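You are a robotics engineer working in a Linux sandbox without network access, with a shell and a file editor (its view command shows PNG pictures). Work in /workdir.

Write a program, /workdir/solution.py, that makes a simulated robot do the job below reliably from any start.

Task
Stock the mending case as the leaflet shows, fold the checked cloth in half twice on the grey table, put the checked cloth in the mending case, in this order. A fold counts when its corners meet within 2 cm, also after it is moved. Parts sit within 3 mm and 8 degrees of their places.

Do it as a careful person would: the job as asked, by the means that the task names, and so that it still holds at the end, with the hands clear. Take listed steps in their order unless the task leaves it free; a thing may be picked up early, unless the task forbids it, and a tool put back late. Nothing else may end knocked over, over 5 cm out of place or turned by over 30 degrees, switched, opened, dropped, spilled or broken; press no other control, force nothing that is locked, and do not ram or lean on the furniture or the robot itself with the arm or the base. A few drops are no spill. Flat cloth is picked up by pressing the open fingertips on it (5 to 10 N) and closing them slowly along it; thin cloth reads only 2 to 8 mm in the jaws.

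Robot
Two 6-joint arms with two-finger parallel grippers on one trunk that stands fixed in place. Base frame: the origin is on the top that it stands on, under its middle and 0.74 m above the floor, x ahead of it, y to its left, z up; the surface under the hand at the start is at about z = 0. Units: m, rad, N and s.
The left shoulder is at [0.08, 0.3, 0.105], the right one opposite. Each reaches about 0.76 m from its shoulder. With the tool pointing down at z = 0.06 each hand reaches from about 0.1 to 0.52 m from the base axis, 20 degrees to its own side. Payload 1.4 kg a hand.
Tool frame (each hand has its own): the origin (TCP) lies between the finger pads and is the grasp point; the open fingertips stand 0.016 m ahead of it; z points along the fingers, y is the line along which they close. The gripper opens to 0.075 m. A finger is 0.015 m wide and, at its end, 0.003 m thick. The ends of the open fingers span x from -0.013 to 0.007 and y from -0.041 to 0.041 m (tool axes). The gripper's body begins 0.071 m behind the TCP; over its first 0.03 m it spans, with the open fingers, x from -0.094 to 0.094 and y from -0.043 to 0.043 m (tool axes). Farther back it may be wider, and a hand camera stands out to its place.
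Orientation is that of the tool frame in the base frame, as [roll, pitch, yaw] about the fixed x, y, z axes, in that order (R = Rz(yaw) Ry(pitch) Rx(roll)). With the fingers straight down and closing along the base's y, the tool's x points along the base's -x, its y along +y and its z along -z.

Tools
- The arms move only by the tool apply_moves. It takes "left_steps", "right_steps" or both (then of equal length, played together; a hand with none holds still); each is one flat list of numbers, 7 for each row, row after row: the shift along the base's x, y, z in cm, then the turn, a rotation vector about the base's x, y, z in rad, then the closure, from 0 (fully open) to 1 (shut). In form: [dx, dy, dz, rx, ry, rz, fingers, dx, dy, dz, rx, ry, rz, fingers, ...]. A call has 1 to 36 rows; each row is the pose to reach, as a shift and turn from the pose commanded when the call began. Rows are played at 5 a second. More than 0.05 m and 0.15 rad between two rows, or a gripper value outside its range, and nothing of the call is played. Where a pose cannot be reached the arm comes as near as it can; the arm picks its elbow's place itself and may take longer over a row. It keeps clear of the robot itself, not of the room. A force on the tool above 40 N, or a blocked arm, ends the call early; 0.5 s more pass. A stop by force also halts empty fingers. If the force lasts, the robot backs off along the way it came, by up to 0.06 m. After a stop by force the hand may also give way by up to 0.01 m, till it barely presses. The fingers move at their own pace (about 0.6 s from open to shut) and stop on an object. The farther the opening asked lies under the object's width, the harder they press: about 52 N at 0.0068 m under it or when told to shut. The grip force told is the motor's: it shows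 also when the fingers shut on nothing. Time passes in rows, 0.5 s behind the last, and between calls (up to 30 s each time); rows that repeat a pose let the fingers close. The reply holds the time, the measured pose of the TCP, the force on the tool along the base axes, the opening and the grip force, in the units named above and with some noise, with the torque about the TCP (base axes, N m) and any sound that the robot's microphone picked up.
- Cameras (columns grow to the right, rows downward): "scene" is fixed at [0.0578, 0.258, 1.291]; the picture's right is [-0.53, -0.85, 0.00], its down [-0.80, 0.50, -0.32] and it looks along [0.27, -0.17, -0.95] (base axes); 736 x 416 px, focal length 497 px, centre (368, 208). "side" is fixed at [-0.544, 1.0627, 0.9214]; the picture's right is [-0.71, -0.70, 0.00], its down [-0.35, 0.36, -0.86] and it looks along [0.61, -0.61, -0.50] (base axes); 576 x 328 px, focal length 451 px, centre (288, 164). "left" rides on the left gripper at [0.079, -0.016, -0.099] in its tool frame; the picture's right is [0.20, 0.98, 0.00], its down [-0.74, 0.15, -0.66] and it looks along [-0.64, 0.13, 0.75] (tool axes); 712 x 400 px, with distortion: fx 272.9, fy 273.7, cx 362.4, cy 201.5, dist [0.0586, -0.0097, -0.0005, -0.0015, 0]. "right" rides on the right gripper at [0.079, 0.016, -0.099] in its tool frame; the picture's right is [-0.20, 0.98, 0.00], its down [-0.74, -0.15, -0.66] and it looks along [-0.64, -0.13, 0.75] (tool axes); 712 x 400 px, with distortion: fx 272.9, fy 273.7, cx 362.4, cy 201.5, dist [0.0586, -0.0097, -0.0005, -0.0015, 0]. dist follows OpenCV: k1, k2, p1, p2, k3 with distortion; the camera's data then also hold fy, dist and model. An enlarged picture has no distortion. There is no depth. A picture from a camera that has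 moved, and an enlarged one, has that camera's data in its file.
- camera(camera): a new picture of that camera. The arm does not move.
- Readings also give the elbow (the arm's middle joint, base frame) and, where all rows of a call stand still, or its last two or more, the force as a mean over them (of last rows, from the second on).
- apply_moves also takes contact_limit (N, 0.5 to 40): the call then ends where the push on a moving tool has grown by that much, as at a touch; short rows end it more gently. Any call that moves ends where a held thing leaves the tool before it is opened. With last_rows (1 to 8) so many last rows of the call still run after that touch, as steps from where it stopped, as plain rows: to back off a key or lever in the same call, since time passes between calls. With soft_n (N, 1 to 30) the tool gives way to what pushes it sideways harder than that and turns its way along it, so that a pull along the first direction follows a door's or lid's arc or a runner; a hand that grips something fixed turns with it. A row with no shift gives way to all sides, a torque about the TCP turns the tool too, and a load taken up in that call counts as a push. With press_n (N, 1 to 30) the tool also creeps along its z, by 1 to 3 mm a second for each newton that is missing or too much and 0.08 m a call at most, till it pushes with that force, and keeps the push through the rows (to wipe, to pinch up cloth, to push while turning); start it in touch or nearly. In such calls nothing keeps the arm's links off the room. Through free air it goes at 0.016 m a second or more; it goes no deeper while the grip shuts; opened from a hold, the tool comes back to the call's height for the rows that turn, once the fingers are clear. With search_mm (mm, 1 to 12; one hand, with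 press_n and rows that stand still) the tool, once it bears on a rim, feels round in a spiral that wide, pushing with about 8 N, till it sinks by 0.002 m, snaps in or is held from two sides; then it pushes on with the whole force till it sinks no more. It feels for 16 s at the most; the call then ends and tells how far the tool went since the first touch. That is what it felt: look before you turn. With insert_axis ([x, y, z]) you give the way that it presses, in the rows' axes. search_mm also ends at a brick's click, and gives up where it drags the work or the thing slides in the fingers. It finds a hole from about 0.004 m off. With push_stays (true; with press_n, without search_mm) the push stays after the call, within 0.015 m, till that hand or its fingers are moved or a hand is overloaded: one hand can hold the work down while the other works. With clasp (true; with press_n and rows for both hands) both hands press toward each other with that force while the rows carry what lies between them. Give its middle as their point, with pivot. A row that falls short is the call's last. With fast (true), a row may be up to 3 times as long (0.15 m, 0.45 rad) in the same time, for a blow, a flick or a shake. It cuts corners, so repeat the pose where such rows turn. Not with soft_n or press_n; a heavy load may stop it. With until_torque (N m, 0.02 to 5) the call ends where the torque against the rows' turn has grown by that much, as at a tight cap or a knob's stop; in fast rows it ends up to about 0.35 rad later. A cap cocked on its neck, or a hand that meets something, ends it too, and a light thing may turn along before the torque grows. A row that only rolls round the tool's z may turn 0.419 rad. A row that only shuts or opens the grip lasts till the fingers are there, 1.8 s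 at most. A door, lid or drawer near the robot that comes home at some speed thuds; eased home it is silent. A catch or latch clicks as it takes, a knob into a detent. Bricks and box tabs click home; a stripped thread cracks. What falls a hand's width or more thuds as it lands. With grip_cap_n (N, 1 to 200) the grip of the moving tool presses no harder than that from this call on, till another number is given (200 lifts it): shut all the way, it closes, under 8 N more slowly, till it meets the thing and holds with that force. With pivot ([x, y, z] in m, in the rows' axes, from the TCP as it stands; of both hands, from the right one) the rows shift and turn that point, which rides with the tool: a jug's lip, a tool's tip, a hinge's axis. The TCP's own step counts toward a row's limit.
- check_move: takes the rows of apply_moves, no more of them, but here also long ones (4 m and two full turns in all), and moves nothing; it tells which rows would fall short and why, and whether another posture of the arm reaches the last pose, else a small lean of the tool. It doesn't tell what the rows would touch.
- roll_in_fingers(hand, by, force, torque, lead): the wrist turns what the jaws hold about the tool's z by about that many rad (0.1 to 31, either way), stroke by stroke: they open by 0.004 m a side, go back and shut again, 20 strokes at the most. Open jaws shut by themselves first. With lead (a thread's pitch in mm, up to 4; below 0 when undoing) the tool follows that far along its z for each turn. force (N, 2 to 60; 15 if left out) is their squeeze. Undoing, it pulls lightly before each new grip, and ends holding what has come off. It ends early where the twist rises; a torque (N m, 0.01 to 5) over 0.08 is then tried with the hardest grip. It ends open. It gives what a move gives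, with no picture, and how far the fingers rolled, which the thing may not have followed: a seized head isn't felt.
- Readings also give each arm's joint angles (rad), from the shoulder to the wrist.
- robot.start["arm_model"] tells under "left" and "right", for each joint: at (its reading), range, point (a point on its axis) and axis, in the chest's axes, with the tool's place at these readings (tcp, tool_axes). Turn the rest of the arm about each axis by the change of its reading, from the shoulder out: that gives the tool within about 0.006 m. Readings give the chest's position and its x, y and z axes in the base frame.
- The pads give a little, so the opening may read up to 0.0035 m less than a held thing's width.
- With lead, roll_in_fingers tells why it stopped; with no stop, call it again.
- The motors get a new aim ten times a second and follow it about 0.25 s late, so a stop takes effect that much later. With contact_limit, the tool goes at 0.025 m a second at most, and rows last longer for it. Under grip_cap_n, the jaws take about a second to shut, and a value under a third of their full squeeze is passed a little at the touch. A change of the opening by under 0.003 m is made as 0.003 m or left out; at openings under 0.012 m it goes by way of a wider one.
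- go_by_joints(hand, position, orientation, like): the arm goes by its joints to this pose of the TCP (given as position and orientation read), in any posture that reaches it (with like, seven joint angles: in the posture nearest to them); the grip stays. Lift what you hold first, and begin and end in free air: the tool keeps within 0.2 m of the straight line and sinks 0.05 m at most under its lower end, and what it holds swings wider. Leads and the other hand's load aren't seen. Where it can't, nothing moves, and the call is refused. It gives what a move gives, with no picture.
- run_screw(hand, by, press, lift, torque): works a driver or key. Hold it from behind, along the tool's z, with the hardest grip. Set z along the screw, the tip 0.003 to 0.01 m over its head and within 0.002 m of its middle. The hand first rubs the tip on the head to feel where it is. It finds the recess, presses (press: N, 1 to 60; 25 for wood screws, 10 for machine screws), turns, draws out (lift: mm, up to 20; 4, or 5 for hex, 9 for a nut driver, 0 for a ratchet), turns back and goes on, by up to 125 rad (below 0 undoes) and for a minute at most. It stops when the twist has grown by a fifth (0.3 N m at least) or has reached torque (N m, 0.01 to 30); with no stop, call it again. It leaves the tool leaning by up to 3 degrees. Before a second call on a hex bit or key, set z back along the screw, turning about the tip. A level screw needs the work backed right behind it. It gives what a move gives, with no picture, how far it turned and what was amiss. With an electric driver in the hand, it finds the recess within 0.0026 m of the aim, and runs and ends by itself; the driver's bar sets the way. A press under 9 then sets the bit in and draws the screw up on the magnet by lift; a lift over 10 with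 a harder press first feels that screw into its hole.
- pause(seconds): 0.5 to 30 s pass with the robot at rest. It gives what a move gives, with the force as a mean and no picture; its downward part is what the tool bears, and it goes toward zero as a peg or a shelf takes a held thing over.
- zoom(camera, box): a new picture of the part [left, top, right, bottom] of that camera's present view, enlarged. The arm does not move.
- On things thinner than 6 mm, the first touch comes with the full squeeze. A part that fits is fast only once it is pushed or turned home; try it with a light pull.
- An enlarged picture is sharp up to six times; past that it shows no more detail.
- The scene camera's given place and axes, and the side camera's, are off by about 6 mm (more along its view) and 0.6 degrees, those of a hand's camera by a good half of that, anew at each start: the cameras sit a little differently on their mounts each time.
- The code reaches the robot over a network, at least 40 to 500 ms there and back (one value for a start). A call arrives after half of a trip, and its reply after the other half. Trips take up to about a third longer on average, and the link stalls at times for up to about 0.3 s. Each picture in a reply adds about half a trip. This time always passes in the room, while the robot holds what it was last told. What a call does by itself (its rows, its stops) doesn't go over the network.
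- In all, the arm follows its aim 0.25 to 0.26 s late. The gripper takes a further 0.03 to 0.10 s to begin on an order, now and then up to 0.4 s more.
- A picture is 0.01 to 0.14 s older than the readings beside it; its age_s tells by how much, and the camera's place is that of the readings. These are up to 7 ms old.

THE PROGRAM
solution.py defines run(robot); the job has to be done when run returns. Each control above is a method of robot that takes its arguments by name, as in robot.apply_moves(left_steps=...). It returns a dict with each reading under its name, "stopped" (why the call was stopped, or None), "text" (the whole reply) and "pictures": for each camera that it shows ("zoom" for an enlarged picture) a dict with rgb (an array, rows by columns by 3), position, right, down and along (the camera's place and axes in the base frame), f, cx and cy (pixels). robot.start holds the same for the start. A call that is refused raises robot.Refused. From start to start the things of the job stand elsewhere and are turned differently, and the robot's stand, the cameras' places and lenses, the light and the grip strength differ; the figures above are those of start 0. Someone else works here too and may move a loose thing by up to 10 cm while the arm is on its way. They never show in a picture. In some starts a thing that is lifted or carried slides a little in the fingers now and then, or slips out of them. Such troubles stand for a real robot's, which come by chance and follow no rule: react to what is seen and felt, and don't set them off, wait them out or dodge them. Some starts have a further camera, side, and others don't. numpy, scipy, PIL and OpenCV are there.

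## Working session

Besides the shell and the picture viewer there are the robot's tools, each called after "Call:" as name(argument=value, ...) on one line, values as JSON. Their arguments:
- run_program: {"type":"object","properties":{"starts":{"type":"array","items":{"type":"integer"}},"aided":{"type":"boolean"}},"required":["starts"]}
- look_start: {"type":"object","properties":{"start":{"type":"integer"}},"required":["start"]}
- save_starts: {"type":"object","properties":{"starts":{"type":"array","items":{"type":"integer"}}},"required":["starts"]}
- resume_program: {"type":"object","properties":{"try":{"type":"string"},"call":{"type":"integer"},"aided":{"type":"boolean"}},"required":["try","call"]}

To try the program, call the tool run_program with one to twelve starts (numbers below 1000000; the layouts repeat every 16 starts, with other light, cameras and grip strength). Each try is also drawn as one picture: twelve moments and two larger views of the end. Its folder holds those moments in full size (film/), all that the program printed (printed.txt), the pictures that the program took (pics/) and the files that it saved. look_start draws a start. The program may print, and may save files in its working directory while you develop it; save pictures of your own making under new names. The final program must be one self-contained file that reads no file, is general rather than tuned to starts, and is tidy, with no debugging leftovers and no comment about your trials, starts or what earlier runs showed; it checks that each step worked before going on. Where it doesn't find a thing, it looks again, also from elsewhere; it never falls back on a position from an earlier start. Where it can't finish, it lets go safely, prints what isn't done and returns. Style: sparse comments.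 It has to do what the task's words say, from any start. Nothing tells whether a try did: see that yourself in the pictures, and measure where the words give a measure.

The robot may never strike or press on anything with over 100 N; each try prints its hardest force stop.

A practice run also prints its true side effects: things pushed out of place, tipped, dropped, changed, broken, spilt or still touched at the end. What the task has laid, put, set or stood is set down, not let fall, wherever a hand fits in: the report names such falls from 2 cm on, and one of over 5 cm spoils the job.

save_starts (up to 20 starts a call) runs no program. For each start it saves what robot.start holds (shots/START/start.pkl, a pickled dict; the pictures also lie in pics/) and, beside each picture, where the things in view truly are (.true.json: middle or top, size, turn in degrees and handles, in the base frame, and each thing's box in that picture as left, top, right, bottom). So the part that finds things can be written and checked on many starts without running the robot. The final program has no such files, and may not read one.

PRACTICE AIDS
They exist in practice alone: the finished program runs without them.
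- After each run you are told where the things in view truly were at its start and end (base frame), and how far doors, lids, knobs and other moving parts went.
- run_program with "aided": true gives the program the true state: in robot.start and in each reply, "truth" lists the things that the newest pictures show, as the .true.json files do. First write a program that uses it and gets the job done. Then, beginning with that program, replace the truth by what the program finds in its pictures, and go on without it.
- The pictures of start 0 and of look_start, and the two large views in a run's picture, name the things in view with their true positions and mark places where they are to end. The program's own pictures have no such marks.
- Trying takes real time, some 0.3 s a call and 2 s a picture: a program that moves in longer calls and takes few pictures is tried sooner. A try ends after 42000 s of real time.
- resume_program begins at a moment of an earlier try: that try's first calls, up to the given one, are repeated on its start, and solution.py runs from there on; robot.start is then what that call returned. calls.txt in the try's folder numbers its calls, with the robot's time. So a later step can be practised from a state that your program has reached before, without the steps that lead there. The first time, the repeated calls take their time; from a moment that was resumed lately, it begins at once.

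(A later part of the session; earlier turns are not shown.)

```bash
cd /workdir && cat src/5_robot.py
```

```text
# --------------------------------------------------------------- the robot

PLAY = np.array([.003, .0015, .0015, .005, .005, .005])
STIFFNESS = np.array([80, 80, 80, 10, 10, 10])
QUIVER = np.array([.004, .012, -.011, .011, .005, 0])
BULK = np.array([[-.005, 0, -.012, .045], [-.04, 0, -.065, .065], [-.044, 0, -.13, .04],
                 [.03, 0, -.11, .025], [.088, 0, -.11, .035]])


def picture_frame(picture):
    axes = np.array([picture['right'], picture['down'], picture['along']]).T
    return pose(picture['position'], Rotation.from_matrix(axes).as_matrix())


def screened(points, eye, centres, radii):
    """Which points lie behind any of the balls."""
    along = unit(points - eye) @ (centres - eye).T
    aside = norm(centres - eye) ** 2 - along ** 2
    return ((aside < radii ** 2) & (along > 0) & (along < norm(points - eye)[:, None])).any(1)


class Camera:
    def __init__(self, rig, name):
        self.rig, self.name = rig, name
        picture = rig.call('camera', camera=name)['pictures'][name]
        self.frame, self.size = picture_frame(picture), np.array(picture['rgb'].shape[1::-1])
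        self.focal, self.centre = picture['f'], np.array([picture['cx'], picture['cy']])
        self.cast = tint(grey_of(picture['rgb'])) - TABLE_TINT

    def pixels(self, local):
        return self.centre + self.focal * local[..., :2] / np.maximum(local[..., 2:], .005)

    def take(self, frame, screens, points=None):
        """A view of the points, or of all that the camera sees, and the frame given with it."""
        middle = half = self.size / 2
        if points is not None:
            pixels = np.clip(self.pixels(apply(inverse(frame), points)), 0, self.size)
            half = half * max((np.ptp(pixels, axis=0) / self.size).max(), 1 / 6)
            middle = np.clip((pixels.min(0) + pixels.max(0)) / 2, half, self.size - half)
        box = np.r_[middle - half, middle + half].round().astype(int).tolist()
        picture = self.rig.call('zoom', camera=self.name, box=box)['pictures']['zoom']
        view = View(picture['rgb'], picture['f'], (picture['cx'], picture['cy']), frame, self.cast, screens)
        return view, picture_frame(picture)


class Arm:
    """One arm. Poses are true ones; only aim, the commanded pose, is in the motors' terms."""

    def __init__(self, rig, side):
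        self.rig, self.room, self.side, self.root = rig, rig.room, side, ROOTS[side]
        self.camera = Camera(rig, side)
        self.take_reading()
        self.aim = self.read_pose
        self.mount = self.given_mount = inverse(self.aim) @ self.camera.frame
        self.offsets = np.zeros(6)
        self.opening = OPEN
        self.held, self.halted = None, False
        self.mirror = np.array([1, 1 if side == 'right' else -1, 1, 1])

    def read(self, key):
        return np.array(self.rig.reading[f'{self.side}_{key}'], float)

    def take_reading(self):
        self.read_pose = pose(self.read('position'), Rotation.from_euler('xyz', self.read('orientation')).as_matrix())

    def read_joints(self):
        return backward(ROOTS[self.side], self.read_pose)

    def true_joints(self, read_pose):
        joints = backward(ROOTS[self.side], read_pose) + self.offsets
        return joints + sag(joints)

    @property
    def joints(self):
        return self.true_joints(self.read_pose)

    @property
    def tool(self):
        return forward(self.root, self.joints)

    @property
    def goal(self):
        return forward(self.root, self.true_joints(self.aim))

    @property
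    def gap(self):
        return float(self.read('finger_gap'))

    @property
    def other(self):
        return self.rig.left if self is self.rig.right else self.rig.right

    def outward(self, point):
        return unit(flat(point - place(self.root)))

    def reaches(self, tools, margin=.015):
        return in_range(backward(self.root, tools) - self.offsets, margin)

    def aim_for(self, tools):
        joints = backward(self.root, np.array(tools))
        return forward(ROOTS[self.side], joints - sag(joints - sag(joints)) - self.offsets)

    def look(self, points=None):
        fingers = [[[x, side * (self.gap / 2 + y), z] for x, z in FINGER for y in (0, finger_thickness(z))]
                   for side in (1, -1)]
        body = grid([-.098, 0], [-.06, .06], [-.064, -.09])
        screens = [apply(inverse(self.mount), corners) for corners in (*fingers, body)]
        view, given = self.camera.take(self.tool @ self.mount, screens, points)
        self.read_pose = given @ inverse(self.given_mount)
        view.frame = self.tool @ self.mount
        keep(view, self.camera)  #D
        return view

    def bulk(self, joints):
        """Centres and radii of a few large balls that hold the whole arm."""
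        sets = (*LINK_BALLS, BULK)
        centres = [apply(frame, balls[:, :3]) for frame, balls in zip(links(self.root, joints), sets)]
        return np.concatenate(centres, -2), np.vstack(sets)[:, 3]

    def apart(self, joints, other_joints):
        (mine, radii), (theirs, _) = self.bulk(joints), self.other.bulk(other_joints)
        return (norm(mine[..., None, :] - theirs[..., None, :, :]) - radii - radii[:, None]).min((-1, -2))

    def clearance(self, tools, gap=None, held=None, without=None, alone=False):
        """The least room round the arm at each tool pose; -1 where it is out of reach."""
        joints = backward(self.root, np.array(tools))
        reached = in_range(joints - self.offsets)
        room = np.full(len(joints), -1.)
        if not reached.any():
            return room
        frames = links(self.root, joints[reached])
        hand = np.vstack([finger_balls(max(self.gap, self.opening) if gap is None else gap),
                          HAND_BALLS * self.mirror])
        if held is not None:
            hand = np.vstack([hand, held.balls()])
        sets = (*LINK_BALLS, hand)
        points = np.concatenate([apply(frame, balls[:, :3]) for frame, balls in zip(frames, sets)], 1)
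        around = np.minimum(self.room.distance(points, without), points[..., 2] + .004) - np.vstack(sets)[:, 3]
        near = [around.min(1), self_clearance(self.side, joints[reached], hand),
                self_clearance(self.side, joints[reached] - self.offsets, hand) - .002]
        if not alone:
            near.append(self.apart(joints[reached], self.other.joints))
        room[reached] = np.min(near, 0)
        return room

    def sweep(self, stops):
        """Closely spaced tool poses on a way through the stops along which the joints turn evenly."""
        way = [stops[:1]]
        for start, end in zip(stops, stops[1:]):
            first, last = backward(self.root, np.array([start, end]))
            count = int((abs(last - first) * [.4, .4, .4, .3, .2, .13]).sum() / .012) + 2
            tools = forward(self.root, np.linspace(first, last, count))
            tools[:, 2, 3] = np.maximum(tools[:, 2, 3], np.linspace(start[2, 3], end[2, 3], count))
            way.append(tools[1:])
        return np.concatenate(way)

    def raised(self, tool, height):
        """A reachable pose above the tool, leaning out or drawn in where it has to be."""
        outward = self.outward(place(tool))
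        choices = np.array([nudged(tool, np.r_[height * Z - pull * outward, lean * np.cross(outward, Z)])
                            for pull in (0, .02, .05, .1) for lean in (0, .15, .3, .5, .8)])
        return next(iter(choices[self.reaches(choices, .03)]), tool)

    def ways(self, start, end):
        yield [start, end]
        for height in (.05, .07, .09, .11, .13, .16, .2):
            yield [start, *(self.raised(tool, max(height - tool[2, 3], 0)) for tool in (start, end)), end]
        ends = backward(self.root, np.array([start, end]))
        for spread in np.linspace(.1, .7, 120):
            first, last = forward(self.root, ends + self.rig.random.normal(0, spread, (2, 6)) * [1, 1, 1, 1, .3, 1])
            yield [start, self.raised(first, .04), self.raised(last, .04), end]

    def travel(self, end, margin=.014):
        """Go to a pose through free air."""
        start = self.tool
        at_ends = self.clearance([start, end], held=self.held)
        at_ends = np.maximum(at_ends * (at_ends > -1), [-.06, -.01]) - .002
        for stops in self.ways(start, end):
            if (self.clearance(stops[1:], held=self.held) < min(0, *at_ends)).any():
                continue
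            way = self.sweep(stops)
            gone = np.r_[0, np.cumsum(norm(np.diff(place(way), axis=0)))]
            needed = np.minimum(margin, np.minimum(at_ends[0] + .15 * gone, at_ends[1] + .15 * (gone[-1] - gone)))
            if (self.clearance(way, held=self.held) >= needed)[gone > .004].all() and self.rig.allows({self: paced(way)}):
                return self.follow(paced(way))
        raise Trouble(f'the {self.side} arm has no free way')

    def steps(self, aims, openings):
        turns = rotvec(aims @ inverse(self.aim))
        for last, turn in zip(turns, turns[1:]):
            if norm(turn - last) > PI:
                turn -= 2 * PI * unit(turn)
        rows = np.c_[100 * (place(aims) - place(self.aim)), turns, np.clip(1 - openings / OPEN, 0, 1)]
        return {f'{self.side}_steps': rows.ravel().tolist()}

    def follow(self, tools, openings=None, **options):
        return self.rig.play({self: (tools, openings)}, **options)

    def glide(self, end, step=.015, **options):
        return self.follow(line(self.goal, end, step) + [end], **options)

    def withdraw(self, distance=.055):
        """Draw the hand back along its fingers, or lift it where that is out of reach."""
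        end = backed(self.goal, distance)
        self.glide(end if self.reaches(end, 0) else self.raised(self.goal, distance), .01)

    def quiver(self, tools, strengths):
        """Follow the poses with a small shake of all joints, which cancels their friction."""
        shake = np.outer(strengths * (-1) ** np.arange(len(tools)), QUIVER)
        self.follow([*forward(self.root, backward(self.root, np.array(tools)) + shake), tools[-1], tools[-1]])

    def settle(self, end, step=.015):
        way = line(self.goal, end, step)
        self.quiver(way + [end] * 8, np.r_[np.zeros(len(way)), np.linspace(1.9, .5, 8)])

    def pressing(self, tool, force):
        """The pose to command so that the soft joints press the fingertips down with this force."""
        joints = backward(self.root, tool)
        levers = (tip(forward(self.root, joints + 1e-4 * np.eye(6))) - tip(tool))[:, 2] / 1e-4
        return forward(self.root, joints - force * levers / STIFFNESS)

    def leaning(self, tools):
        """The poses, smoothly leant outward about the fingertips where they are out of reach."""
        leans, rows = np.arange(0, 1.2, .03), np.arange(len(tools))
        axes = np.cross(self.outward(tip(np.array(tools))), Z)
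        needed = np.array([leans[self.reaches(swung(tool, np.outer(leans, axis)), .04).argmax()]
                           for tool, axis in zip(tools, axes)])
        needed = (needed - .05 * abs(rows[:, None] - rows)).max(1)
        return [swung(tool, lean * axis) for tool, lean, axis in zip(tools, needed, axes)]

    def set_opening(self, opening, rows=2, **options):
        start = min(self.gap, OPEN) if self.opening < self.gap - .002 else self.opening
        openings = np.r_[np.linspace(start, opening, rows + 1)[1:], opening, opening]
        return self.follow([self.goal] * len(openings), openings, **options)

    def retake_aim(self):
        """Command the present pose anew: pressing and stops leave the commanded one uncertain."""
        self.aim, self.halted = self.read_pose, False
        with suppress(Trouble):
            self.rig.call('go_by_joints', hand=self.side, position=self.read('position').tolist(),
                          orientation=self.read('orientation').tolist(), like=self.read('joint angles').tolist())

    def viewpoints(self, target, distances, count=400, margin=.02):
        """Free tool poses from which the camera has the target in front of the fingers."""
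        draw = self.rig.random.uniform
        yaw = heading(self.outward(target)) + draw(-1.9, 1.9, count) * draw(.2, 1, count)
        tilts = rot(draw(-.4, .4, (count, 3)) * [1, 1, 0])
        matrices = tilts @ hand_down(yaw, draw(-.35, .35, count))
        sight = place(self.mount) + np.outer(draw(*distances, count), self.mount[:3, :3] @ unit(Z - .33 * Y))
        tools = pose(target - (matrices @ sight[..., None])[..., 0], matrices)
        return tools[self.clearance(tools, held=self.held) > margin]

    def sees(self, tools, points):
        """Which points the camera has in view, beside the fingers, at each tool pose."""
        shares = self.camera.pixels(apply(inverse(tools @ self.mount), points)) / self.camera.size
        across, down = abs(shares[..., 0] - .5), shares[..., 1]
        return (across < .45) & (down > .06) & (down < .38 + across)

    def effort(self, tools):
        return abs(backward(self.root, tools) - self.joints) @ [1, 1, .7, .5, .5, .3]

    def go_to_any(self, tools):
        for tool in tools[:8]:
            try:
                return self.travel(tool)
            except Trouble:
                if self.held and self.halted:
                    raise
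        raise Trouble(f'the {self.side} arm cannot get there')

    def stand_aside(self, points):
        """Leave the scene camera's sight of the points, and the room above them."""
        joints = np.array([[swing, *posture, 0, 0] for swing in span(1.8, .15) for posture in
                           ((-.5, .15, -.6), (-.9, .35, -.45), (-.3, -.3, -.7), (.1, .1, -.9))])
        tools = np.concatenate([[self.tool], forward(self.root, joints)])
        tools = tools[self.clearance(tools, held=self.held) > .03]
        eyes = place(self.rig.scene.frame), points.mean(0) + 9 * Z
        hidden = [sum(screened(points, eye, centres, radii + spare).mean() for eye, spare in zip(eyes, (.015, .08)))
                  for centres, radii in map(self.bulk, backward(self.root, tools))]
        tools = tools[np.argsort(np.array(hidden) + .002 * self.effort(tools))]
        if len(tools) and self.effort(tools[0]) > .01:
            self.go_to_any(tools)

    def calibrate(self, sightings):
        """Fit joint offsets, camera mount and root to pairs of joint readings and camera frames."""
        readings, cameras = map(np.array, zip(*sightings))
        doubt = np.r_[[.04] * 6, [.004] * 3, [.006] * 3, .02, .02, .005, .012, .012, 1e-4]

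        def model(unknown):
            return unknown[:6], nudged(self.given_mount, unknown[6:12]), nudged(ROOTS[self.side], unknown[12:])

        def misses(shares):
            offsets, mount, root = model(shares * doubt)
            miss = backward(root, cameras @ inverse(mount)) - readings - offsets - sag(readings + offsets)
            miss = np.nan_to_num(miss / PLAY, nan=50)
            return np.r_[(miss / (1 + (norm(miss)[:, None] / 6) ** 2) ** .4).ravel(), shares]
        fit = least_squares(misses, np.zeros(18))
        self.offsets, self.mount, self.root = model(fit.x * doubt)
        dev('calibrated', self.side, fit.x * doubt * 1000, 'rms', np.sqrt((fit.fun[:-18].reshape(-1, 6) ** 2).mean(0)) * PLAY * 1000, level=1 if len(sightings) > 8 else 2)  #D


def paced(way, step=.035, turn=.12):
    """Rows along closely spaced poses, slow at both ends."""
    strides = np.maximum(norm(np.diff(place(way), axis=0)) / step, norm(rotvec(way[1:] @ inverse(way[:-1]))) / turn)
    gone = np.r_[0, np.cumsum(strides + 1e-9)]
    count = int(gone[-1]) + 4
    speeds = np.minimum(np.minimum(np.arange(count) + 1, count - np.arange(count)), 4)
    marks = np.interp(np.cumsum(speeds) / speeds.sum() * gone[-1], gone, np.arange(len(way)))
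    places = np.array([np.interp(marks, np.arange(len(way)), axis) for axis in place(way).T]).T
    turns = Slerp(np.arange(len(way)), Rotation.from_matrix(way[:, :3, :3]))(marks)
    return [*pose(places, turns.as_matrix()), way[-1]]


class Rig:
    """The robot with its arms and cameras."""

    def __init__(self, robot):
        self.robot, self.reading, self.room = robot, robot.start, Room()
        self.random = np.random.default_rng(0)
        self.scene = Camera(self, 'scene')
        self.left, self.right = self.arms = Arm(self, 'left'), Arm(self, 'right')

    def call(self, control, **arguments):
        try:
            reply = getattr(self.robot, control)(**arguments)
        except self.robot.Refused as refusal:
            dev('REFUSED', control, str(refusal))  #D
            raise Trouble(f'the robot refused {control}: {refusal}') from None
        if 'right_position' in reply:
            self.reading = reply
            for arm in self.arms:
                arm.take_reading()
        note_call(self, control, arguments, reply)  #D
        return reply

    def allows(self, ways):
        """Whether the robot's own check passes the hands' lists of poses."""
        steps = {}
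        for arm, tools in ways.items():
            tools = np.array(tools)[np.unique(np.linspace(0, len(tools) - 1, 30).astype(int))]
            steps.update(arm.steps(arm.aim_for(tools), np.full(len(tools), arm.opening)))
        text = self.call('check_move', **steps)['text']
        dev('check', text[:200], level=2 if 'fall short' in text else 3)  #D
        return 'fall short' not in text

    def play(self, plans, **options):
        """Play poses and openings, given for each arm that moves."""
        rows = {}
        lead = max(len(line(arm.goal, tools[0], .045, .14)) for arm, (tools, _) in plans.items())
        for arm, (tools, openings) in plans.items():
            openings = np.broadcast_to(arm.opening if openings is None else openings, len(tools))
            tools = [*line(arm.goal, tools[0], 1, PI, lead), *tools[1:]]
            if np.isnan(backward(arm.root, np.array(tools))).any():
                raise Trouble(f'the {arm.side} arm is too short')
            dev_room(arm, tools)  #D
            rows[arm] = arm.aim_for(tools), np.pad(openings, (lead - 1, 0), 'edge')
        count = len(tools)
        for some in np.array_split(np.arange(count), -(-count // 24)):
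            steps = {}
            for arm, (aims, openings) in rows.items():
                steps.update(arm.steps(aims[some], openings[some]))
            reply = self.call('apply_moves', **steps, **options)
            short, fault = 'out of reach' in reply['text'], None
            for arm, (aims, openings) in rows.items():
                arm.aim, arm.opening = aims[some[-1]], openings[some[-1]]
                if reply['stopped'] or short and norm(place(arm.aim) - place(arm.read_pose)) > .015:
                    arm.aim, arm.halted = arm.read_pose, True
                    fault = reply['stopped'] or f'the {arm.side} arm fell short'
            if fault:
                raise Stopped(fault)

    def carry(self, ways, step=.012, opening=None):
        """Move the hands in step through their lists of poses."""
        rows = {arm: [arm.goal] for arm in ways}
        for stops in zip(*ways.values()):
            count = max(len(line(rows[arm][-1], stop, step, .07)) for arm, stop in zip(ways, stops))
            for arm, stop in zip(ways, stops):
                rows[arm] += line(rows[arm][-1], stop, 1, PI, count)
        self.play({arm: (arm.leaning(tools[1:] + tools[-1:]), opening) for arm, tools in rows.items()})

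    def look(self, points=None):
        """A view from the scene camera with the arms masked out."""
        screens = [ring(centre, radius, 10)[0] for arm in self.arms for centres, radii in [arm.bulk(arm.joints)]
                   for centre, radius in zip(apply(inverse(self.scene.frame), centres), radii)]
        view, _ = self.scene.take(self.scene.frame, screens, points)
        keep(view, self.scene)  #D
        return view


def varied(arm, tools, seen):
    """The tool poses, first those whose posture differs most from the postures seen."""
    joints = backward(arm.root, tools)
    novelty = np.min([norm((joints - old) * [1.5, 1.5, 1, 1, 1.5, .45]) for old in seen], 0)
    return tools[np.argsort(.12 * arm.effort(tools) - novelty)]


def calibrate_on_case(arm, centre):
    """Calibrate an arm on views of the case, taken from all over the area round centre."""
    case, draw = arm.room.case, arm.rig.random.uniform
    board = apply(case, grid([0, .06], [-.1, 0, .1], [BOARD]))
    sightings, postures = [], []
    arm.set_opening(.015)
    for _ in range(22):
        places = centre + draw([-.15, -.18, .125 if len(sightings) < 3 else .105], [.15, .18, .19], (2500, 3))
        yaws = heading(board.mean(0) + .1 * arm.outward(centre) - places) + draw(-2, 2, 2500)
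        tools = pose(places, rot(draw(-.4, .4, (2500, 3)) * [1, 1, 0]) @ hand_down(yaws, draw(-.3, .7, 2500)))
        tools = tools[arm.sees(tools, board).all(1)]
        tools = tools[arm.clearance(tools) > .035]
        arm.go_to_any(varied(arm, tools, postures) if postures else tools[np.argsort(arm.effort(tools))])
        postures.append(arm.joints)
        view = arm.look(apply(case, rectangle(-.05, .3, .14, 0)) if len(sightings) > 2 else None)
        camera = fit_case(view, spot_case(view, case) if len(sightings) < 5 else case, .008)
        if camera is not None:
            sightings.append((arm.read_joints(), case @ camera))
            arm.calibrate(sightings)
        if len(sightings) == 11:
            break
    if len(sightings) < 5:
        raise Trouble(f'the {arm.side} hand does not see the case well enough')


def learn_room(rig):
    """Find table, leaflet and case, and calibrate the scene camera and both arms on the case."""
    room = rig.room

    def find_furniture(view):
        (room.table, _), (leaflet, merit) = find_table(view), find_leaflet(view)
        room.leaflet = leaflet if merit > .35 else None
        dev('table', place(room.table), 'leaflet', place(leaflet), merit)  #D

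    find_furniture(rig.look())
    for sideways in (-.25, 0, -.45, .25):
        area = grid(np.linspace(.18, .55, 8), sideways + span(.24, .04), [0])
        for arm in rig.arms:
            arm.stand_aside(area)
        overview = rig.look()
        room.case = find_case(overview)
        if room.case is not None:
            break
    else:
        raise Trouble('the mending case was not found')
    from_scene = fit_case(rig.look(apply(room.case, rectangle(-.05, .32, .14, 0))), room.case, .006)
    if from_scene is not None:
        seen = rig.scene.frame @ inverse(from_scene)
        room.case = pose(place(room.case), rot(heading(seen[:3, 0]) * Z))
        overview.frame = rig.scene.frame = room.case @ from_scene
    find_furniture(overview)
    calibrate_on_case(rig.left, apply(room.case, [.06, .34, 0]))
    rig.left.stand_aside(grid(np.linspace(.1, .55, 8), np.linspace(-.4, .35, 12), [0]))
    calibrate_on_case(rig.right, apply(room.case, [.07, -.05, 0]))
    # So far all frames share the scene camera's error.
    error = np.mean([place(arm.root) - place(ROOTS[arm.side]) for arm in rig.arms], 0)
    for frame in (room.case, room.table, room.leaflet, rig.scene.frame, rig.left.root, rig.right.root):
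        if frame is not None:
            frame[:2, 3] -= error[:2]
```

```bash
cd /workdir && cat ed.py wv.py && cat > e.py <<'E'
from ed import *
f='7_cloth.py'
sub(f,"land=(-.021, -.021), side=.001","land=(-.024, -.024), side=.003")
sub(f,"""        self.go((-.14, .17, .3), (-.18, .17, .5), (-.09, .12, .3), (-.06, .05, .3))
""","""        dev_now(self.rig, 'lift'); dev_look(self.arms)  #D
        self.go((-.14, .17, .3), (-.18, .17, .5))
        dev_now(self.rig, 'top'); dev_look(self.arms)  #D
        self.go((-.09, .12, .3))
        dev_now(self.rig, 'mid'); dev_look(self.arms)  #D
        self.go((-.06, .05, .3))
        dev_now(self.rig, 'low'); dev_look(self.arms)  #D
""")
E
python3 e.py; ./ls2 "136_start(16|18|20|25)" v | cut -c1-700; python3 rb.py "136_start*" ready2 x/c13.py
```

```text
def sub(f,a,b,n=1):
    p='/workdir/src/'+f; s=open(p).read(); assert s.count(a)>=1,(f,a[:60]); assert n==0 or s.count(a)==n,(f,a[:60],s.count(a)); open(p,'w').write(s.replace(a,b))
def between(f,a,b,new):
    """replace from a up to (not including) b; b=None: to the end"""
    p='/workdir/src/'+f; s=open(p).read(); assert s.count(a)==1,(f,a,s.count(a)); i=s.index(a); j=len(s) if b is None else s.index(b,i+1); open(p,'w').write(s[:i]+new+s[j:])
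"""wv.py RUNGLOB cols width expr [crop]: montage of views with true cloth corners; expr over who, cam, k, n"""
from devlib import *
ims=[]
for d in sorted(glob.glob(f'/workdir/runs/{sys.argv[1]}'),key=lambda d:int(d.split('start')[1])):
    cnt={}; tcase=truecase(int(d.split('start')[1]))
    for m in runviews(d.split('/')[-1]):
        who=[w for w in m['who'] if not w.startswith('<')][-1]; cam=m['camera']; k=cnt[who]=cnt.get(who,-1)+1; n=m['n']
        if eval(sys.argv[4]):
            im=cv2.imread(m['file']); h,w=im.shape[:2]
            for c in m['truth']:
                if 'own_corners' in c and m['case'] is not None:
                    for uv,col in zip(load(m).project(apply(m['case']@inverse(tcase),c['own_corners'])),((0,0,255),(0,255,0),(0,255,255),(255,0,255))): dots(im,uv,col,3)
            if sys.argv[5:] and cam!='scene': im=im[:int(h*.7),int(w*.15):int(w*.85)].copy()
            cv2.putText(im,f"{d.split('start')[1]} {n} {who}",(3,20),0,.7,(0,255,255),2); ims.append(im)
mont(ims,'v/a.png',int(sys.argv[2]),int(sys.argv[3])); print(len(ims))
136/16 TROUBLE brown it is no longer where it was g2.7/2.7 M14 M14 M14 M13 g3.0/3.4 she[3:1,1,-3 2:-4,7,-11 1:3,3,-12]M13 she[3:1,0,-4 2:6,4,-13 1:3,-3,-13]M14 shu[3:1,2,-3 2:6,6,-13 1:3,-1,-13]M15 g2.7 lif[3:1,1,-3 2:6,6,-13 1:2,-1,-13]M15 lai[3:4,2,-3 2:11,4,-13 1:7,-1,-13]M17 g2.3 she[3:4,3,-3 2:11,5,-13 1:7,0,-13]M17 she[3:5,3,-2 2:11,7,-12 1:8,2,-13]M17
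136/18 g2.5/2.7 M13 M13 g3.1/2.9 she[3:-13,11,-1 2:-2,9,-4 1:3,10,-5]M17 she[3:10,14,-2 2:8,3,-5 1:9,-2,-6]M17 shu[3:9,14,-1 2:8,3,-5 1:9,-2,-6]M16 g3.1 lif[3:9,17,0 2:5,6,-6 1:6,1,-7]M19 lai[3:14,12,2 2:7,4,-5 1:5,-2,-6]M18 g2.9 she[3:15,12,2 2:7,4,-5 1:5,-2,-6]M19 she[3:14,16,1 2:8,6,-5 1:7,0,-6]M21
136/20 g2.7/2.7 M17 M16 g7.9/3.5 she[3:3,2,-4 2:0,9,-8 1:8,4,-9]M12 she[3:3,-3,-5 2:9,1,-9 1:4,-8,-10]M13 shu[3:3,-2,-5 2:9,2,-9 1:4,-7,-10]M12 g3.9 lif[3:3,-3,-5 2:9,1,-9 1:4,-8,-10]M13 lai[3:5,-4,-5 2:14,-4,-10 1:4,-4,-10]M17 g3.9 she[3:5,-3,-5 2:14,-2,-10 1:4,-2,-10]M17 she[3:7,-2,-5 2:16,0,-10 1:6,-1,-10]M18
136/25 g2.6/2.7 M12 M12 g2.2/2.9 she[3:2,-4,0 2:-4,-3,-10 1:2,0,-11]M11 she[3:-2,-2,0 2:-5,5,-11 1:-1,-1,-12]M13 shu[3:-3,1,1 2:-8,10,-12 1:-5,4,-13]M17 g4.6 lif[3:-3,1,1 2:-10,10,-12 1:-6,5,-13]M18 lai[3:-3,4,5 2:-10,13,-9 1:-10,5,-11]M18 g4.2 she[3:-2,4,5 2:-9,13,-9 1:-10,5,-11]M18
136_start16:ready2:573 136_start17:ready2:537 136_start18:ready2:501 136_start19:ready2:500 136_start20:ready2:481 136_start23:ready2:513 136_start24:ready2:647 136_start25:ready2:487 136_start26:ready2:552 136_start27:ready2:601 2424 lines
```

Call:
resume_program(try="136_start17", call=537, aided=true)

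```text
start 17: the program ran to its end; ended at 848 s after 72 calls; force stops 0; side effects: none; picture: runs/138_start17/film.png
truly, at the start (base frame, m): cotton spool middle [0.13, -0.549, 0.017], turned 121.0 degrees; cotton spool middle [0.202, -0.575, 0.017], turned -163.0 degrees; cotton spool middle [0.37, -0.457, 0.017], turned -91.0 degrees; cotton spool middle [0.022, -0.419, 0.017], turned 75.0 degrees; cotton spool middle [0.473, -0.537, 0.017], turned 107.0 degrees; pin pot middle [0.28, -0.479, 0.013], turned 41.0 degrees; thimble middle [0.557, -0.437, 0.011], turned 62.0 degrees; needle tube middle [0.431, -0.588, 0.031], turned 64.0 degrees; tape measure middle [0.617, -0.387, 0.008], turned 70.0 degrees; checked cloth middle [0.334, 0.078, 0.001], its own corners [[0.124, 0.201, 0.002], [0.21, -0.121, 0.001], [0.533, -0.041, 0.001], [0.446, 0.281, 0.001]], 100% lying open; grey table top [0.298, -0.07, 0.0], turned -90.0 degrees; mending case top [0.391, -0.292, 0.005], turned -90.0 degrees; mending case middle [0.348, -0.292, 0.017], turned -90.0 degrees; mending kit leaflet middle [0.614, 0.014, 0.143], turned -91.0 degrees
truly, at the end (base frame, m): cotton spool middle [0.211, -0.202, 0.028], turned -88.0 degrees; cotton spool middle [0.212, -0.247, 0.028], turned -36.0 degrees; cotton spool middle [0.211, -0.292, 0.028], turned -84.0 degrees; cotton spool middle [0.212, -0.337, 0.028], turned -118.0 degrees; cotton spool middle [0.211, -0.382, 0.028], turned 147.0 degrees; pin pot middle [0.252, -0.308, 0.018], turned 97.0 degrees; thimble middle [0.254, -0.202, 0.022], turned 89.0 degrees; needle tube middle [0.253, -0.25, 0.036], turned 115.0 degrees; tape measure middle [0.253, -0.377, 0.013], turned 102.0 degrees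; checked cloth middle [0.31, 0.079, 0.008], its own corners [[0.221, 0.022, 0.01], [0.257, -0.002, 0.001], [0.252, -0.006, 0.002], [0.218, 0.022, 0.001]], 25% lying open; grey table top [0.298, -0.07, 0.0], turned -90.0 degrees; mending case top [0.391, -0.292, 0.005], turned -90.0 degrees; mending case middle [0.348, -0.292, 0.017], turned -90.0 degrees; mending kit leaflet middle [0.614, 0.014, 0.143], turned -91.0 degrees
```

```bash
cd /workdir; ls runs | tail -3; cat src/6_stock.py
```

```text
137_start2
137_start9
138_start17


# ---------------------------------------------------------------- stocking

ORDER = ('pin pot', 'tape measure', 'thimble', 'needle tube', 'teal', 'orange', 'pink', 'grey', 'brown')
PINCH = np.array([0, 0, .009])
PARTS_MIDDLE = np.array([.1, -.18, 0])


def around(part, spare):
    return part.middle + grid(*[[-1, 1]] * 3) * (abs(part.axis) * part.shape.height / 2 + part.shape.radius * .7 + spare)


def standing_lean(axes):
    """The lean of the hand at which a held part with this axis stands upright."""
    return np.arctan2(-axes[..., 0], -axes[..., 2])


class Stocker:
    """Finds the parts and sets them into the case with the right hand."""

    def __init__(self, rig):
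        self.rig, self.room, self.arm = rig, rig.room, rig.right
        self.spots = self.room.free_spots(.003)
        self.unseen = np.ones(len(self.spots))
        self.searches = self.failures = 0
        self.fallen = None

    def detect(self, view, spots):
        """Parts that stand near the spots, and the fallen one however it lies."""
        view = view.reduced(2500 / np.median(view.scale(spots)))
        parts = [part for name in ORDER for part in find_standing(view, name, spots)]
        if self.fallen:
            parts += find_fallen(view, self.fallen.name, spots)
        for part in parts:
            if part.name in THREADS:
                part.name = thread_of(view, part)
                part.shape = SHAPES[part.name]
        return distinct(parts)

    def note(self, view, within=np.inf):
        """Add what is new in the view to the room."""
        near = (norm(self.spots - view.eye) < within) & view.shows(view.project(self.spots + .02 * Z))
        self.unseen[near] *= .2
        if not self.fallen:
            near &= self.spots[:, 2] == 0
        for part in self.detect(view, self.spots[near]) if near.any() else ():
            if part.merit > .38 and not any(old.distance(part.middle) < .006 or old.hides(part.middle[None], view.eye)
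                                            for old in self.room.parts):
                self.room.parts.append(part)
                dev('noted', part)  #D

    def search(self):
        """Look where least has been seen, in turn with the scene camera and with the hand."""
        arm, case = self.arm, self.room.case
        centre, radius = (self.fallen.foot, .1 + .03 * self.searches) if self.fallen else (apply(case, PARTS_MIDDLE), .45)
        interest = self.unseen * np.exp(-(norm(self.spots - centre) / radius) ** 4)
        sample = self.rig.random.choice(self.spots, 300, p=interest / interest.sum())
        if self.searches % 3 == 0:
            arm.stand_aside(sample)
            for spot in [centre] if self.fallen and not self.searches else apply(case, grid([-.08, .25], [-.16], [0])):
                self.note(self.rig.look(spot + grid([-.19, .19], [-.22, .22], [0])))
        else:
            tools = np.concatenate([arm.viewpoints(spot, (.24, .34), 25, .03) for spot in sample[:30]])
            tools = tools[tools[:, 2, 3] > .11]
            covered = arm.sees(tools, sample) & (norm(sample - place(tools @ arm.mount)[:, None]) < .4)
            arm.go_to_any(tools[np.argsort(-covered.sum(1))])
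            self.note(arm.look(sample if self.fallen else None), .5)
        self.searches += 1

    def face(self, part):
        """Go where the hand camera has a close and slanting view of the part."""
        arm = self.arm
        tools = arm.viewpoints(part.middle, (.19, .3), 600)
        tools = tools[tools[:, 2, 3] > .1]
        eyes = place(tools @ arm.mount)
        steepness = np.maximum(unit(eyes - part.middle)[:, 2] - .8, 0)
        arm.go_to_any(tools[np.argsort(arm.effort(tools) + 40 * steepness - 6 * self.room.in_sight(part, eyes))])

    def inspect(self, part):
        """Name a part from near by, or strike it off."""
        self.face(part)
        self.room.parts.remove(part)
        spots = self.room.grounded(part.foot + grid(span(.018, .003), span(.018, .003), [0]))
        found = self.detect(self.arm.look(around(part, .025)), spots)
        dev('inspected', part, found)  #D
        if found and found[0].merit > .42:
            for old in self.room.parts:
                old.known &= old.name != found[0].name
            self.room.parts[:] = [old for old in self.room.parts if norm(old.middle - found[0].middle) > .017]
            self.room.parts.append(found[0])
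            found[0].known = True

    def find(self, name):
        def likelihood(part):
            return part.merit + (part.name == name) + 2 * (part.name in THREADS and name in THREADS or part.name == name)

        last_search = min(self.searches + 9, 24)
        for _ in range(40):
            for part in self.room.parts:
                if part.known and part.name == name:
                    return part
            doubtful = [part for part in self.room.parts if not part.known and likelihood(part) > 2]
            if doubtful:
                self.inspect(max(doubtful, key=likelihood))
            elif self.searches < last_search:
                self.search()
            else:
                break
        self.fallen = self.fallen or Part(name, apply(self.room.case, PARTS_MIDDLE))
        raise Trouble('it was not found')

    def seat(self, name, mouth=False):
        x, y, top, bottom = SEATS[name]
        return apply(self.room.case, [x, y, top if mouth else bottom])

    def holds(self, part, leans, spare, without=None):
        """Tool poses that hold a part, with their leans and costs, the cheapest first."""
        arm, outward = self.arm, heading(self.arm.outward(part.foot))
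        if part.upright:
            turns, point = span(2, .1), part.foot + (part.shape.reach + TIP - PINCH[2]) * Z
        else:
            turns, point = (heading(part.axis) - outward) % PI - [0, PI], part.middle + .003 * Z
        turns, leans = grid(turns, leans).T
        matrices = hand_down(outward + turns, leans)
        tools = pose(point - matrices @ PINCH, matrices)
        room = np.min([arm.clearance(each, part.shape.width + spare, without=without)
                       for each in (tools, backed(tools, .025), backed(tools, .05), shifted(tools, .04 * Z))], 0)
        strain = np.nan_to_num(np.maximum(-.62 - backward(arm.root, tools)[:, 2], 0))
        costs = 2 * abs(leans - .1) + .4 * abs(turns) + .02 / np.clip(room, 1e-4, .012) + 20 * strain
        if part is without:
            costs += 3 * ~self.room.in_sight(part, place(tools @ arm.mount))
        if not part.upright:
            costs += 40 * abs(standing_lean(part.axis @ matrices) - .15)
        order = [i for i in np.argsort(costs) if room[i] > .001]
        return tools[order], leans[order], costs[order]

    def choose_grasp(self, part):
        """A grasp and its opening; if possible one in which the part can go straight to its seat."""
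        for all_leans in (np.arange(-.5, .81, .1), np.arange(-.55, 1, .025)):
            _, leans, costs = self.holds(Part(part.name, self.seat(part.name)), all_leans, .008, part)
            seat_costs = dict(zip(leans[::-1], costs[::-1]))
            options = [(cost + seat_costs.get(lean, 50) + .02 / spare, tool, spare)
                       for spare in (.028, .016) for tool, lean, cost in zip(*self.holds(part, all_leans, spare, part))]
            if options:
                break
        else:
            raise Trouble('it cannot be reached')
        cost, tool, spare = min(options, key=lambda option: option[0] + self.failures * self.rig.random.uniform(0, 4))
        dev('grasp', cost, backward(self.arm.root, tool), 'lean', np.arccos(min(1, -tool[2, 2])), spare)  #D
        return tool, part.shape.width + spare

    def sight(self, part, reach):
        """Find the part anew with the hand camera and return its shift; it is struck off if it has gone."""
        view = self.arm.look(around(part, reach + .006))
        rough = view.reduced(2500 / view.scale(part.middle))
        guess = best_guess(rough, part.name, part.foot + grid(span(reach, .002), span(reach, .002), [0]), part.axis)
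        if part.upright:
            guess = best_guess(rough, part.name, guess.foot + grid(span(.003, .0005), span(.003, .0005), [0]), part.axis)
        else:
            guess = closed_in(rough, guess, .003)
        fitted = fit_part(view, guess, .003, .002) if guess.merit > .2 else guess
        dev('sighted', part, guess, fitted)  #D
        if fitted.merit < .35:
            self.room.parts.remove(part)
            self.lose(part)
            raise Trouble('it is no longer where it was')
        shift, part.foot, part.axis = fitted.middle - part.middle, fitted.foot, fitted.axis
        return shift

    def pick(self, part):
        arm = self.arm
        grasp, opening = self.choose_grasp(part)
        arm.set_opening(opening)
        arm.travel(backed(grasp, .05))
        self.note(arm.look(), .28)
        grasp = shifted(grasp, self.sight(part, .016))
        if arm.clearance([grasp], without=part)[0] < -.004:
            raise Trouble('something is in the way')
        arm.glide(backed(grasp, .045))
        arm.settle(grasp, .01)
        for _ in range(3):
            grasp = shifted(grasp, self.sight(part, .008))
            miss = apply(inverse(grasp) @ arm.tool, PINCH) - PINCH
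            dev('grasp miss', miss * 1000)  #D
            if (abs(miss) < .002).all():
                break
            arm.settle(shifted(arm.goal, -grasp[:3, :3] @ miss))
        arm.set_opening(part.shape.width - .002, 5, grip_cap_n=25)
        arm.set_opening(0, 1)
        if abs(arm.gap - part.shape.width + .001) > .005:
            raise Trouble('the fingers did not close on it')
        self.room.parts.remove(part)
        self.fallen = None
        arm.held = held = part.moved(inverse(arm.tool))
        held.foot, held.axis = held.foot * [1, 0, 1], unit(held.axis * [1, 0, 1])
        self.check_hold()
        arm.glide(arm.raised(arm.goal, .022 + .7 * self.room.grounded(part.foot)[2]), .008)

    def holding(self):
        return self.arm.gap > self.arm.held.shape.width - .006 and self.arm.read('finger_force') > 3

    def check_hold(self):
        """Measure how the part sits in the fingers."""
        arm, held = self.arm, self.arm.held
        if not self.holding():
            raise Trouble('it slipped out of the fingers')
        view = arm.look(around(held.moved(arm.tool), .008))
        fitted = fit_part(view, held.moved(arm.tool), 3e-5, .001)
        if fitted.merit < .62:
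            dev('not as held', fitted.moved(inverse(arm.tool)))  #D
            slides = grid(span(.012, .0015), span(.6, .075), span(.018, .0015))
            axes = rot(slides * Y) @ held.axis
            feet = held.middle + slides * [1, 0, 1] - axes * held.shape.height / 2
            guess = best_guess(view.reduced(2000 / view.scale(fitted.middle)), held.name, apply(arm.tool, feet),
                               axes @ arm.tool[:3, :3].T)
            slid = max((fit_part(view, each, .0003, .02) for each in (fitted, guess)), key=lambda part: part.merit)
            if slid.merit > fitted.merit + .12:
                fitted = slid
        dev('held', fitted.moved(inverse(arm.tool)), level=1 if norm(fitted.foot - held.moved(arm.tool).foot) > .0004 else 2)  #D
        if fitted.merit < .3:
            raise Trouble('it is not seen in the fingers')
        arm.held = fitted.moved(inverse(arm.tool))

    def see_case(self, last):
        """The case's frame as the arm has it in its present posture."""
        arm = self.arm
        view, held = arm.look(), [arm.held.moved(arm.tool)] if arm.held else []
        for doubt in (.002, .005) if last is not self.room.case else (.004, .0015):
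            camera = fit_case(view, last, doubt, self.room.parts + held)
            if camera is not None:
                return view.frame @ inverse(camera)
        dev('NO CASE FIT')  #D
        return last

    def held_in_case(self, case):
        """The held part in the case's frame, and that frame seen anew."""
        self.check_hold()
        case = self.see_case(case)
        part = self.arm.held.moved(inverse(case) @ self.arm.tool)
        dev('in case', part, 'off', (part.foot - SEATS[part.name][:3]) * 1000, 'drift', (apply(case, SEATS[part.name][:3]) - self.seat(part.name, True)) * 1000)  #D
        return part, case

    def standing_poses(self, spot, most_lean=PI):
        """Tool poses that stand the held part on the spot, the best first, and the room round them."""
        arm, held = self.arm, self.arm.held
        turns = span(2, .1)
        matrices = hand_down(heading(arm.outward(spot)) + turns, np.clip(standing_lean(held.axis), -most_lean, most_lean))
        tools = pose(spot + held.shape.resting_height(matrices @ (held.axis * [1, 0, 1])) * Z - matrices @ held.middle, matrices)
        room = np.min([arm.clearance(each, held.shape.width + .008)
                       for each in (tools, backed(tools, .025), backed(tools, .05), shifted(tools, .04 * Z))], 0)
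        order = [i for i in np.argsort(.4 * abs(turns) + .02 / np.clip(room, 1e-4, .012)) if room[i] > -.001]
        return tools[order], room[order]

    def push_down(self, depth, case):
        self.arm.quiver(line(self.arm.goal, shifted(self.arm.goal, -depth * Z), .001 if depth < .011 else .002, rows=6), 1.15)
        return self.held_in_case(case)

    def insert(self):
        arm, name = self.arm, self.arm.held.name
        x, y, top, bottom = SEATS[name]
        dev_drop(self)  #D
        arm.go_to_any(shifted(self.standing_poses(self.seat(name))[0], (top - bottom + .016) * Z))
        part, case = self.held_in_case(self.room.case)
        for _ in range(3):
            upright = rot(case[:3, :3] @ np.cross(part.axis, Z))
            hover = pose(apply(case, [x, y, top + .004]), upright) @ pose(-apply(case, part.foot)) @ arm.tool
            if arm.clearance([hover, shifted(hover, (bottom - top - .004) * Z)]).min() < -.003:
                raise Trouble('it has turned in the fingers')
            arm.settle(hover)
            part, case = self.held_in_case(case)
            if part.axis[2] > np.cos(.035):
                break
        hover = shifted(hover, case[:3, :3] @ ([x, y, top + .003] - part.foot))
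        for attempt in range(12):
            arm.settle(hover)
            part, case = self.push_down(.0105, case)
            if .001 < top - part.foot[2] < .0035:
                part, case = self.push_down(.004, case)
            if part.foot[2] < top - .003:
                break
            if part.axis[2] < np.cos(.12) or norm(part.foot - [x, y, top]) > .008:
                raise Trouble('it has slid in the fingers')
            eye = apply(inverse(case), place(arm.tool @ arm.mount))
            on_rim = eye + (part.foot - eye) * (top - .0003 - eye[2]) / (part.foot[2] - eye[2])
            scatter = rot(2.4 * attempt * Z) @ X * .0005 * np.sqrt(max(attempt - 1, 0))
            hover = shifted(hover, case[:3, :3] @ flat([x, y, top] - on_rim + scatter) * (.6 if attempt else .8))
            dev('on rim', (on_rim - [x, y, top]) * 1000)  #D
        else:
            raise Trouble('it does not go in')
        dev('PECKS', name, attempt + 1)  #D
        for _ in range(3):
            part, case = self.push_down(part.foot[2] - bottom + .004, case)
            if part.foot[2] < bottom + .0015:
                break
        arm.glide(shifted(arm.goal, (arm.tool[2, 3] - arm.goal[2, 3]) * Z))
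        part = self.release()
        if not self.sits(part, case):
            self.face(part)
            if not self.sits(part, self.room.case):
                raise Trouble('it does not sit in its place')
        part.foot, part.axis = self.seat(name), Z

    def sits(self, part, case):
        case, seat = self.see_case(case), self.seat(part.name)
        view = self.arm.look(around(part, .008))
        view.frame = self.room.case @ inverse(case) @ view.frame
        seen = fit_part(view, Part(part.name, seat), .0001, .02)
        dev('SEATED', seen, (seen.foot - seat) * 1000)  #D
        return seen.merit > .4 and norm(seen.foot - seat) < .0017 and seen.axis[2] > np.cos(.1)

    def release(self):
        arm, part = self.arm, self.arm.held.moved(self.arm.tool)
        arm.held, part.known = None, True
        self.room.parts.append(part)
        arm.set_opening(part.shape.width + .01, 3)
        arm.withdraw()
        if norm(place(arm.goal) - place(arm.tool)) > .009:
            arm.retake_aim()
        return part

    def set_aside(self):
        """Stand the held part, as upright as the hand can, on a free spot within easy reach."""
        arm, room = self.arm, self.room
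        spots = self.spots[(self.unseen < .3) & (apply(inverse(room.case), self.spots)[:, 1] < .06)][::23]
        ease = (np.minimum(room.distance(flat(spots) + .03 * Z), .06) - .5 * abs(norm(spots - flat(place(arm.root))) - .3)
                - .1 * norm(spots - place(arm.tool)) + room.on_table(spots, .05))
        for lean in np.arange(min(abs(standing_lean(arm.held.axis)), 1.1), -.01, -.07):
            choices = (self.standing_poses(spot, lean) for spot in spots[np.argsort(-ease)[:300:10]])
            tools = [tools[0] for tools, clear in choices if len(tools) and clear[0] > .001]
            if tools:
                break
        else:
            raise Trouble('there is no room to set it down')
        arm.go_to_any(shifted(np.array(tools), .02 * Z))
        self.check_hold()
        part = arm.held.moved(arm.tool)
        spot = room.grounded(part.middle)
        dev('ASIDE', spot, 'lean', standing_lean(arm.held.axis), lean)  #D
        arm.quiver(line(arm.goal, shifted(arm.tool, spot + (part.shape.resting_height(part.axis) - .003) * Z - part.middle), .002), 1)
        part = self.release()
        if part.axis[2] < .995:
            part.foot, part.axis, part.known, self.fallen = spot, Z, False, part
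            self.lose(part)

    def recover(self):
        """Get the hand free and empty after a step that did not work."""
        arm = self.arm
        self.rig.call('pause', seconds=.5)
        if norm(place(arm.goal) - place(arm.tool)) > .009 or arm.halted:
            arm.retake_aim()
        if arm.held is not None and self.holding():
            arm.glide(arm.raised(arm.goal, .03), .008)
            with suppress(Trouble):
                self.check_hold()
            self.set_aside()
            return
        if arm.held is not None:
            self.fallen, arm.held = Part(arm.held.name, self.room.grounded(tip(arm.tool))), None
            self.lose(self.fallen)
        if arm.tool[2, 3] < .07:
            arm.set_opening(min(arm.gap + .012, OPEN))
            arm.withdraw()

    def lose(self, part):
        dev('LOST', part)  #D
        self.unseen[norm(self.spots - part.foot) < .13], self.searches = 1, 0

    def fell_home(self):
        """Whether the fallen part has dropped into its seat."""
        part = Part(self.fallen.name, self.seat(self.fallen.name))
        if norm(self.fallen.foot - part.foot) > .05:
            return False
        self.face(part)
        if not self.sits(part, self.room.case):
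            return False
        self.room.parts[:] = [old for old in self.room.parts if norm(old.middle - part.middle) > .017] + [part]
        part.known = True
        return True

    def stock(self, name):
        """Set a part in its place. Returns the fault if that cannot be done."""
        save_state(self, self.rig, name[:4].strip())  #D
        self.fallen, self.searches = None, 0
        for self.failures in range(10):
            try:
                if self.failures:
                    self.recover()
                if not (self.fallen and self.fell_home()):
                    self.pick(self.find(name))
                    self.insert()
                return None
            except Trouble as trouble:
                reason = trouble
                dev('TROUBLE', name, reason)  #D
        self.recover()
        return f'set the {name}{" spool" * (name in THREADS)} in its place ({reason})'

    def stock_all(self):
        """Stock the case in the leaflet's order. Returns what could not be done."""
        while len(self.room.parts) < len(ORDER) and self.searches < 5:
            self.search()
        return [fault for fault in map(self.stock, ORDER) if fault]
```

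```bash
cd /workdir && ./lg 138_start17 "now|held|aim|corner|GAP|cloth" | cut -c1-170; python3 wv.py 138_start17 4 450 "cam!='scene' and 17<n<56"
```

```text
12 778s corner l see_corners
13 778s corner r see_corners 0:3,-1,1 3:-9,-2,3
17 786s now pressed 462,-19,1 132,-37,1 127,-38,3 450,-22,2 | 434,122,2 446,5,2
21 790s now shut 446,-14,13 145,-21,1 139,-22,2 444,-14,24 | 427,120,4 437,9,3
24 794s GAP 2.4 2.4
26 796s now lift 416,-12,86 146,-22,1 141,-23,2 415,-10,100 | 400,116,80 412,10,78
30 799s now top 451,4,173 270,-5,1 265,-6,3 445,8,185 | 457,132,170 456,22,163
34 802s now mid 374,3,131 270,-5,1 265,-6,3 369,7,144 | 372,133,124 375,23,121
38 805s now low 341,2,61 270,-5,1 265,-6,3 336,7,74 | 340,133,54 341,23,51
42 805s corner r see_corners 1:11,-0,1 2:6,-1,3
42 805s held r0:14,-3,-2 r3:4,-2,-12 gaps 2.4 2.4
42 805s aim [-21.3 2. 0. ]
46 813s now down 283,8,24 267,-6,1 262,-8,2 278,12,37 | 285,138,16 285,29,15
48 815s now wide 274,6,29 250,-1,1 245,-4,3 272,8,30 | 272,138,13 276,30,15
52 818s now open 273,6,31 243,-2,1 238,-5,3 269,5,31 | 264,142,51 265,24,54
59 827s now open 222,30,6 256,-3,1 251,-6,2 222,27,2 | 278,141,51 281,22,48
64 836s now open 232,22,10 268,-2,1 263,-6,2 229,22,1 | 277,141,52 281,8,49
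72 848s cloth sheet [320. 80.] 0.00 [174. 170.] 0.84 | @237,9 3:-3,0,-9 2:31,-28,-8 1:36,-24,-9 | max 45 0.046 0.25
pictures 25 views 24
17
```

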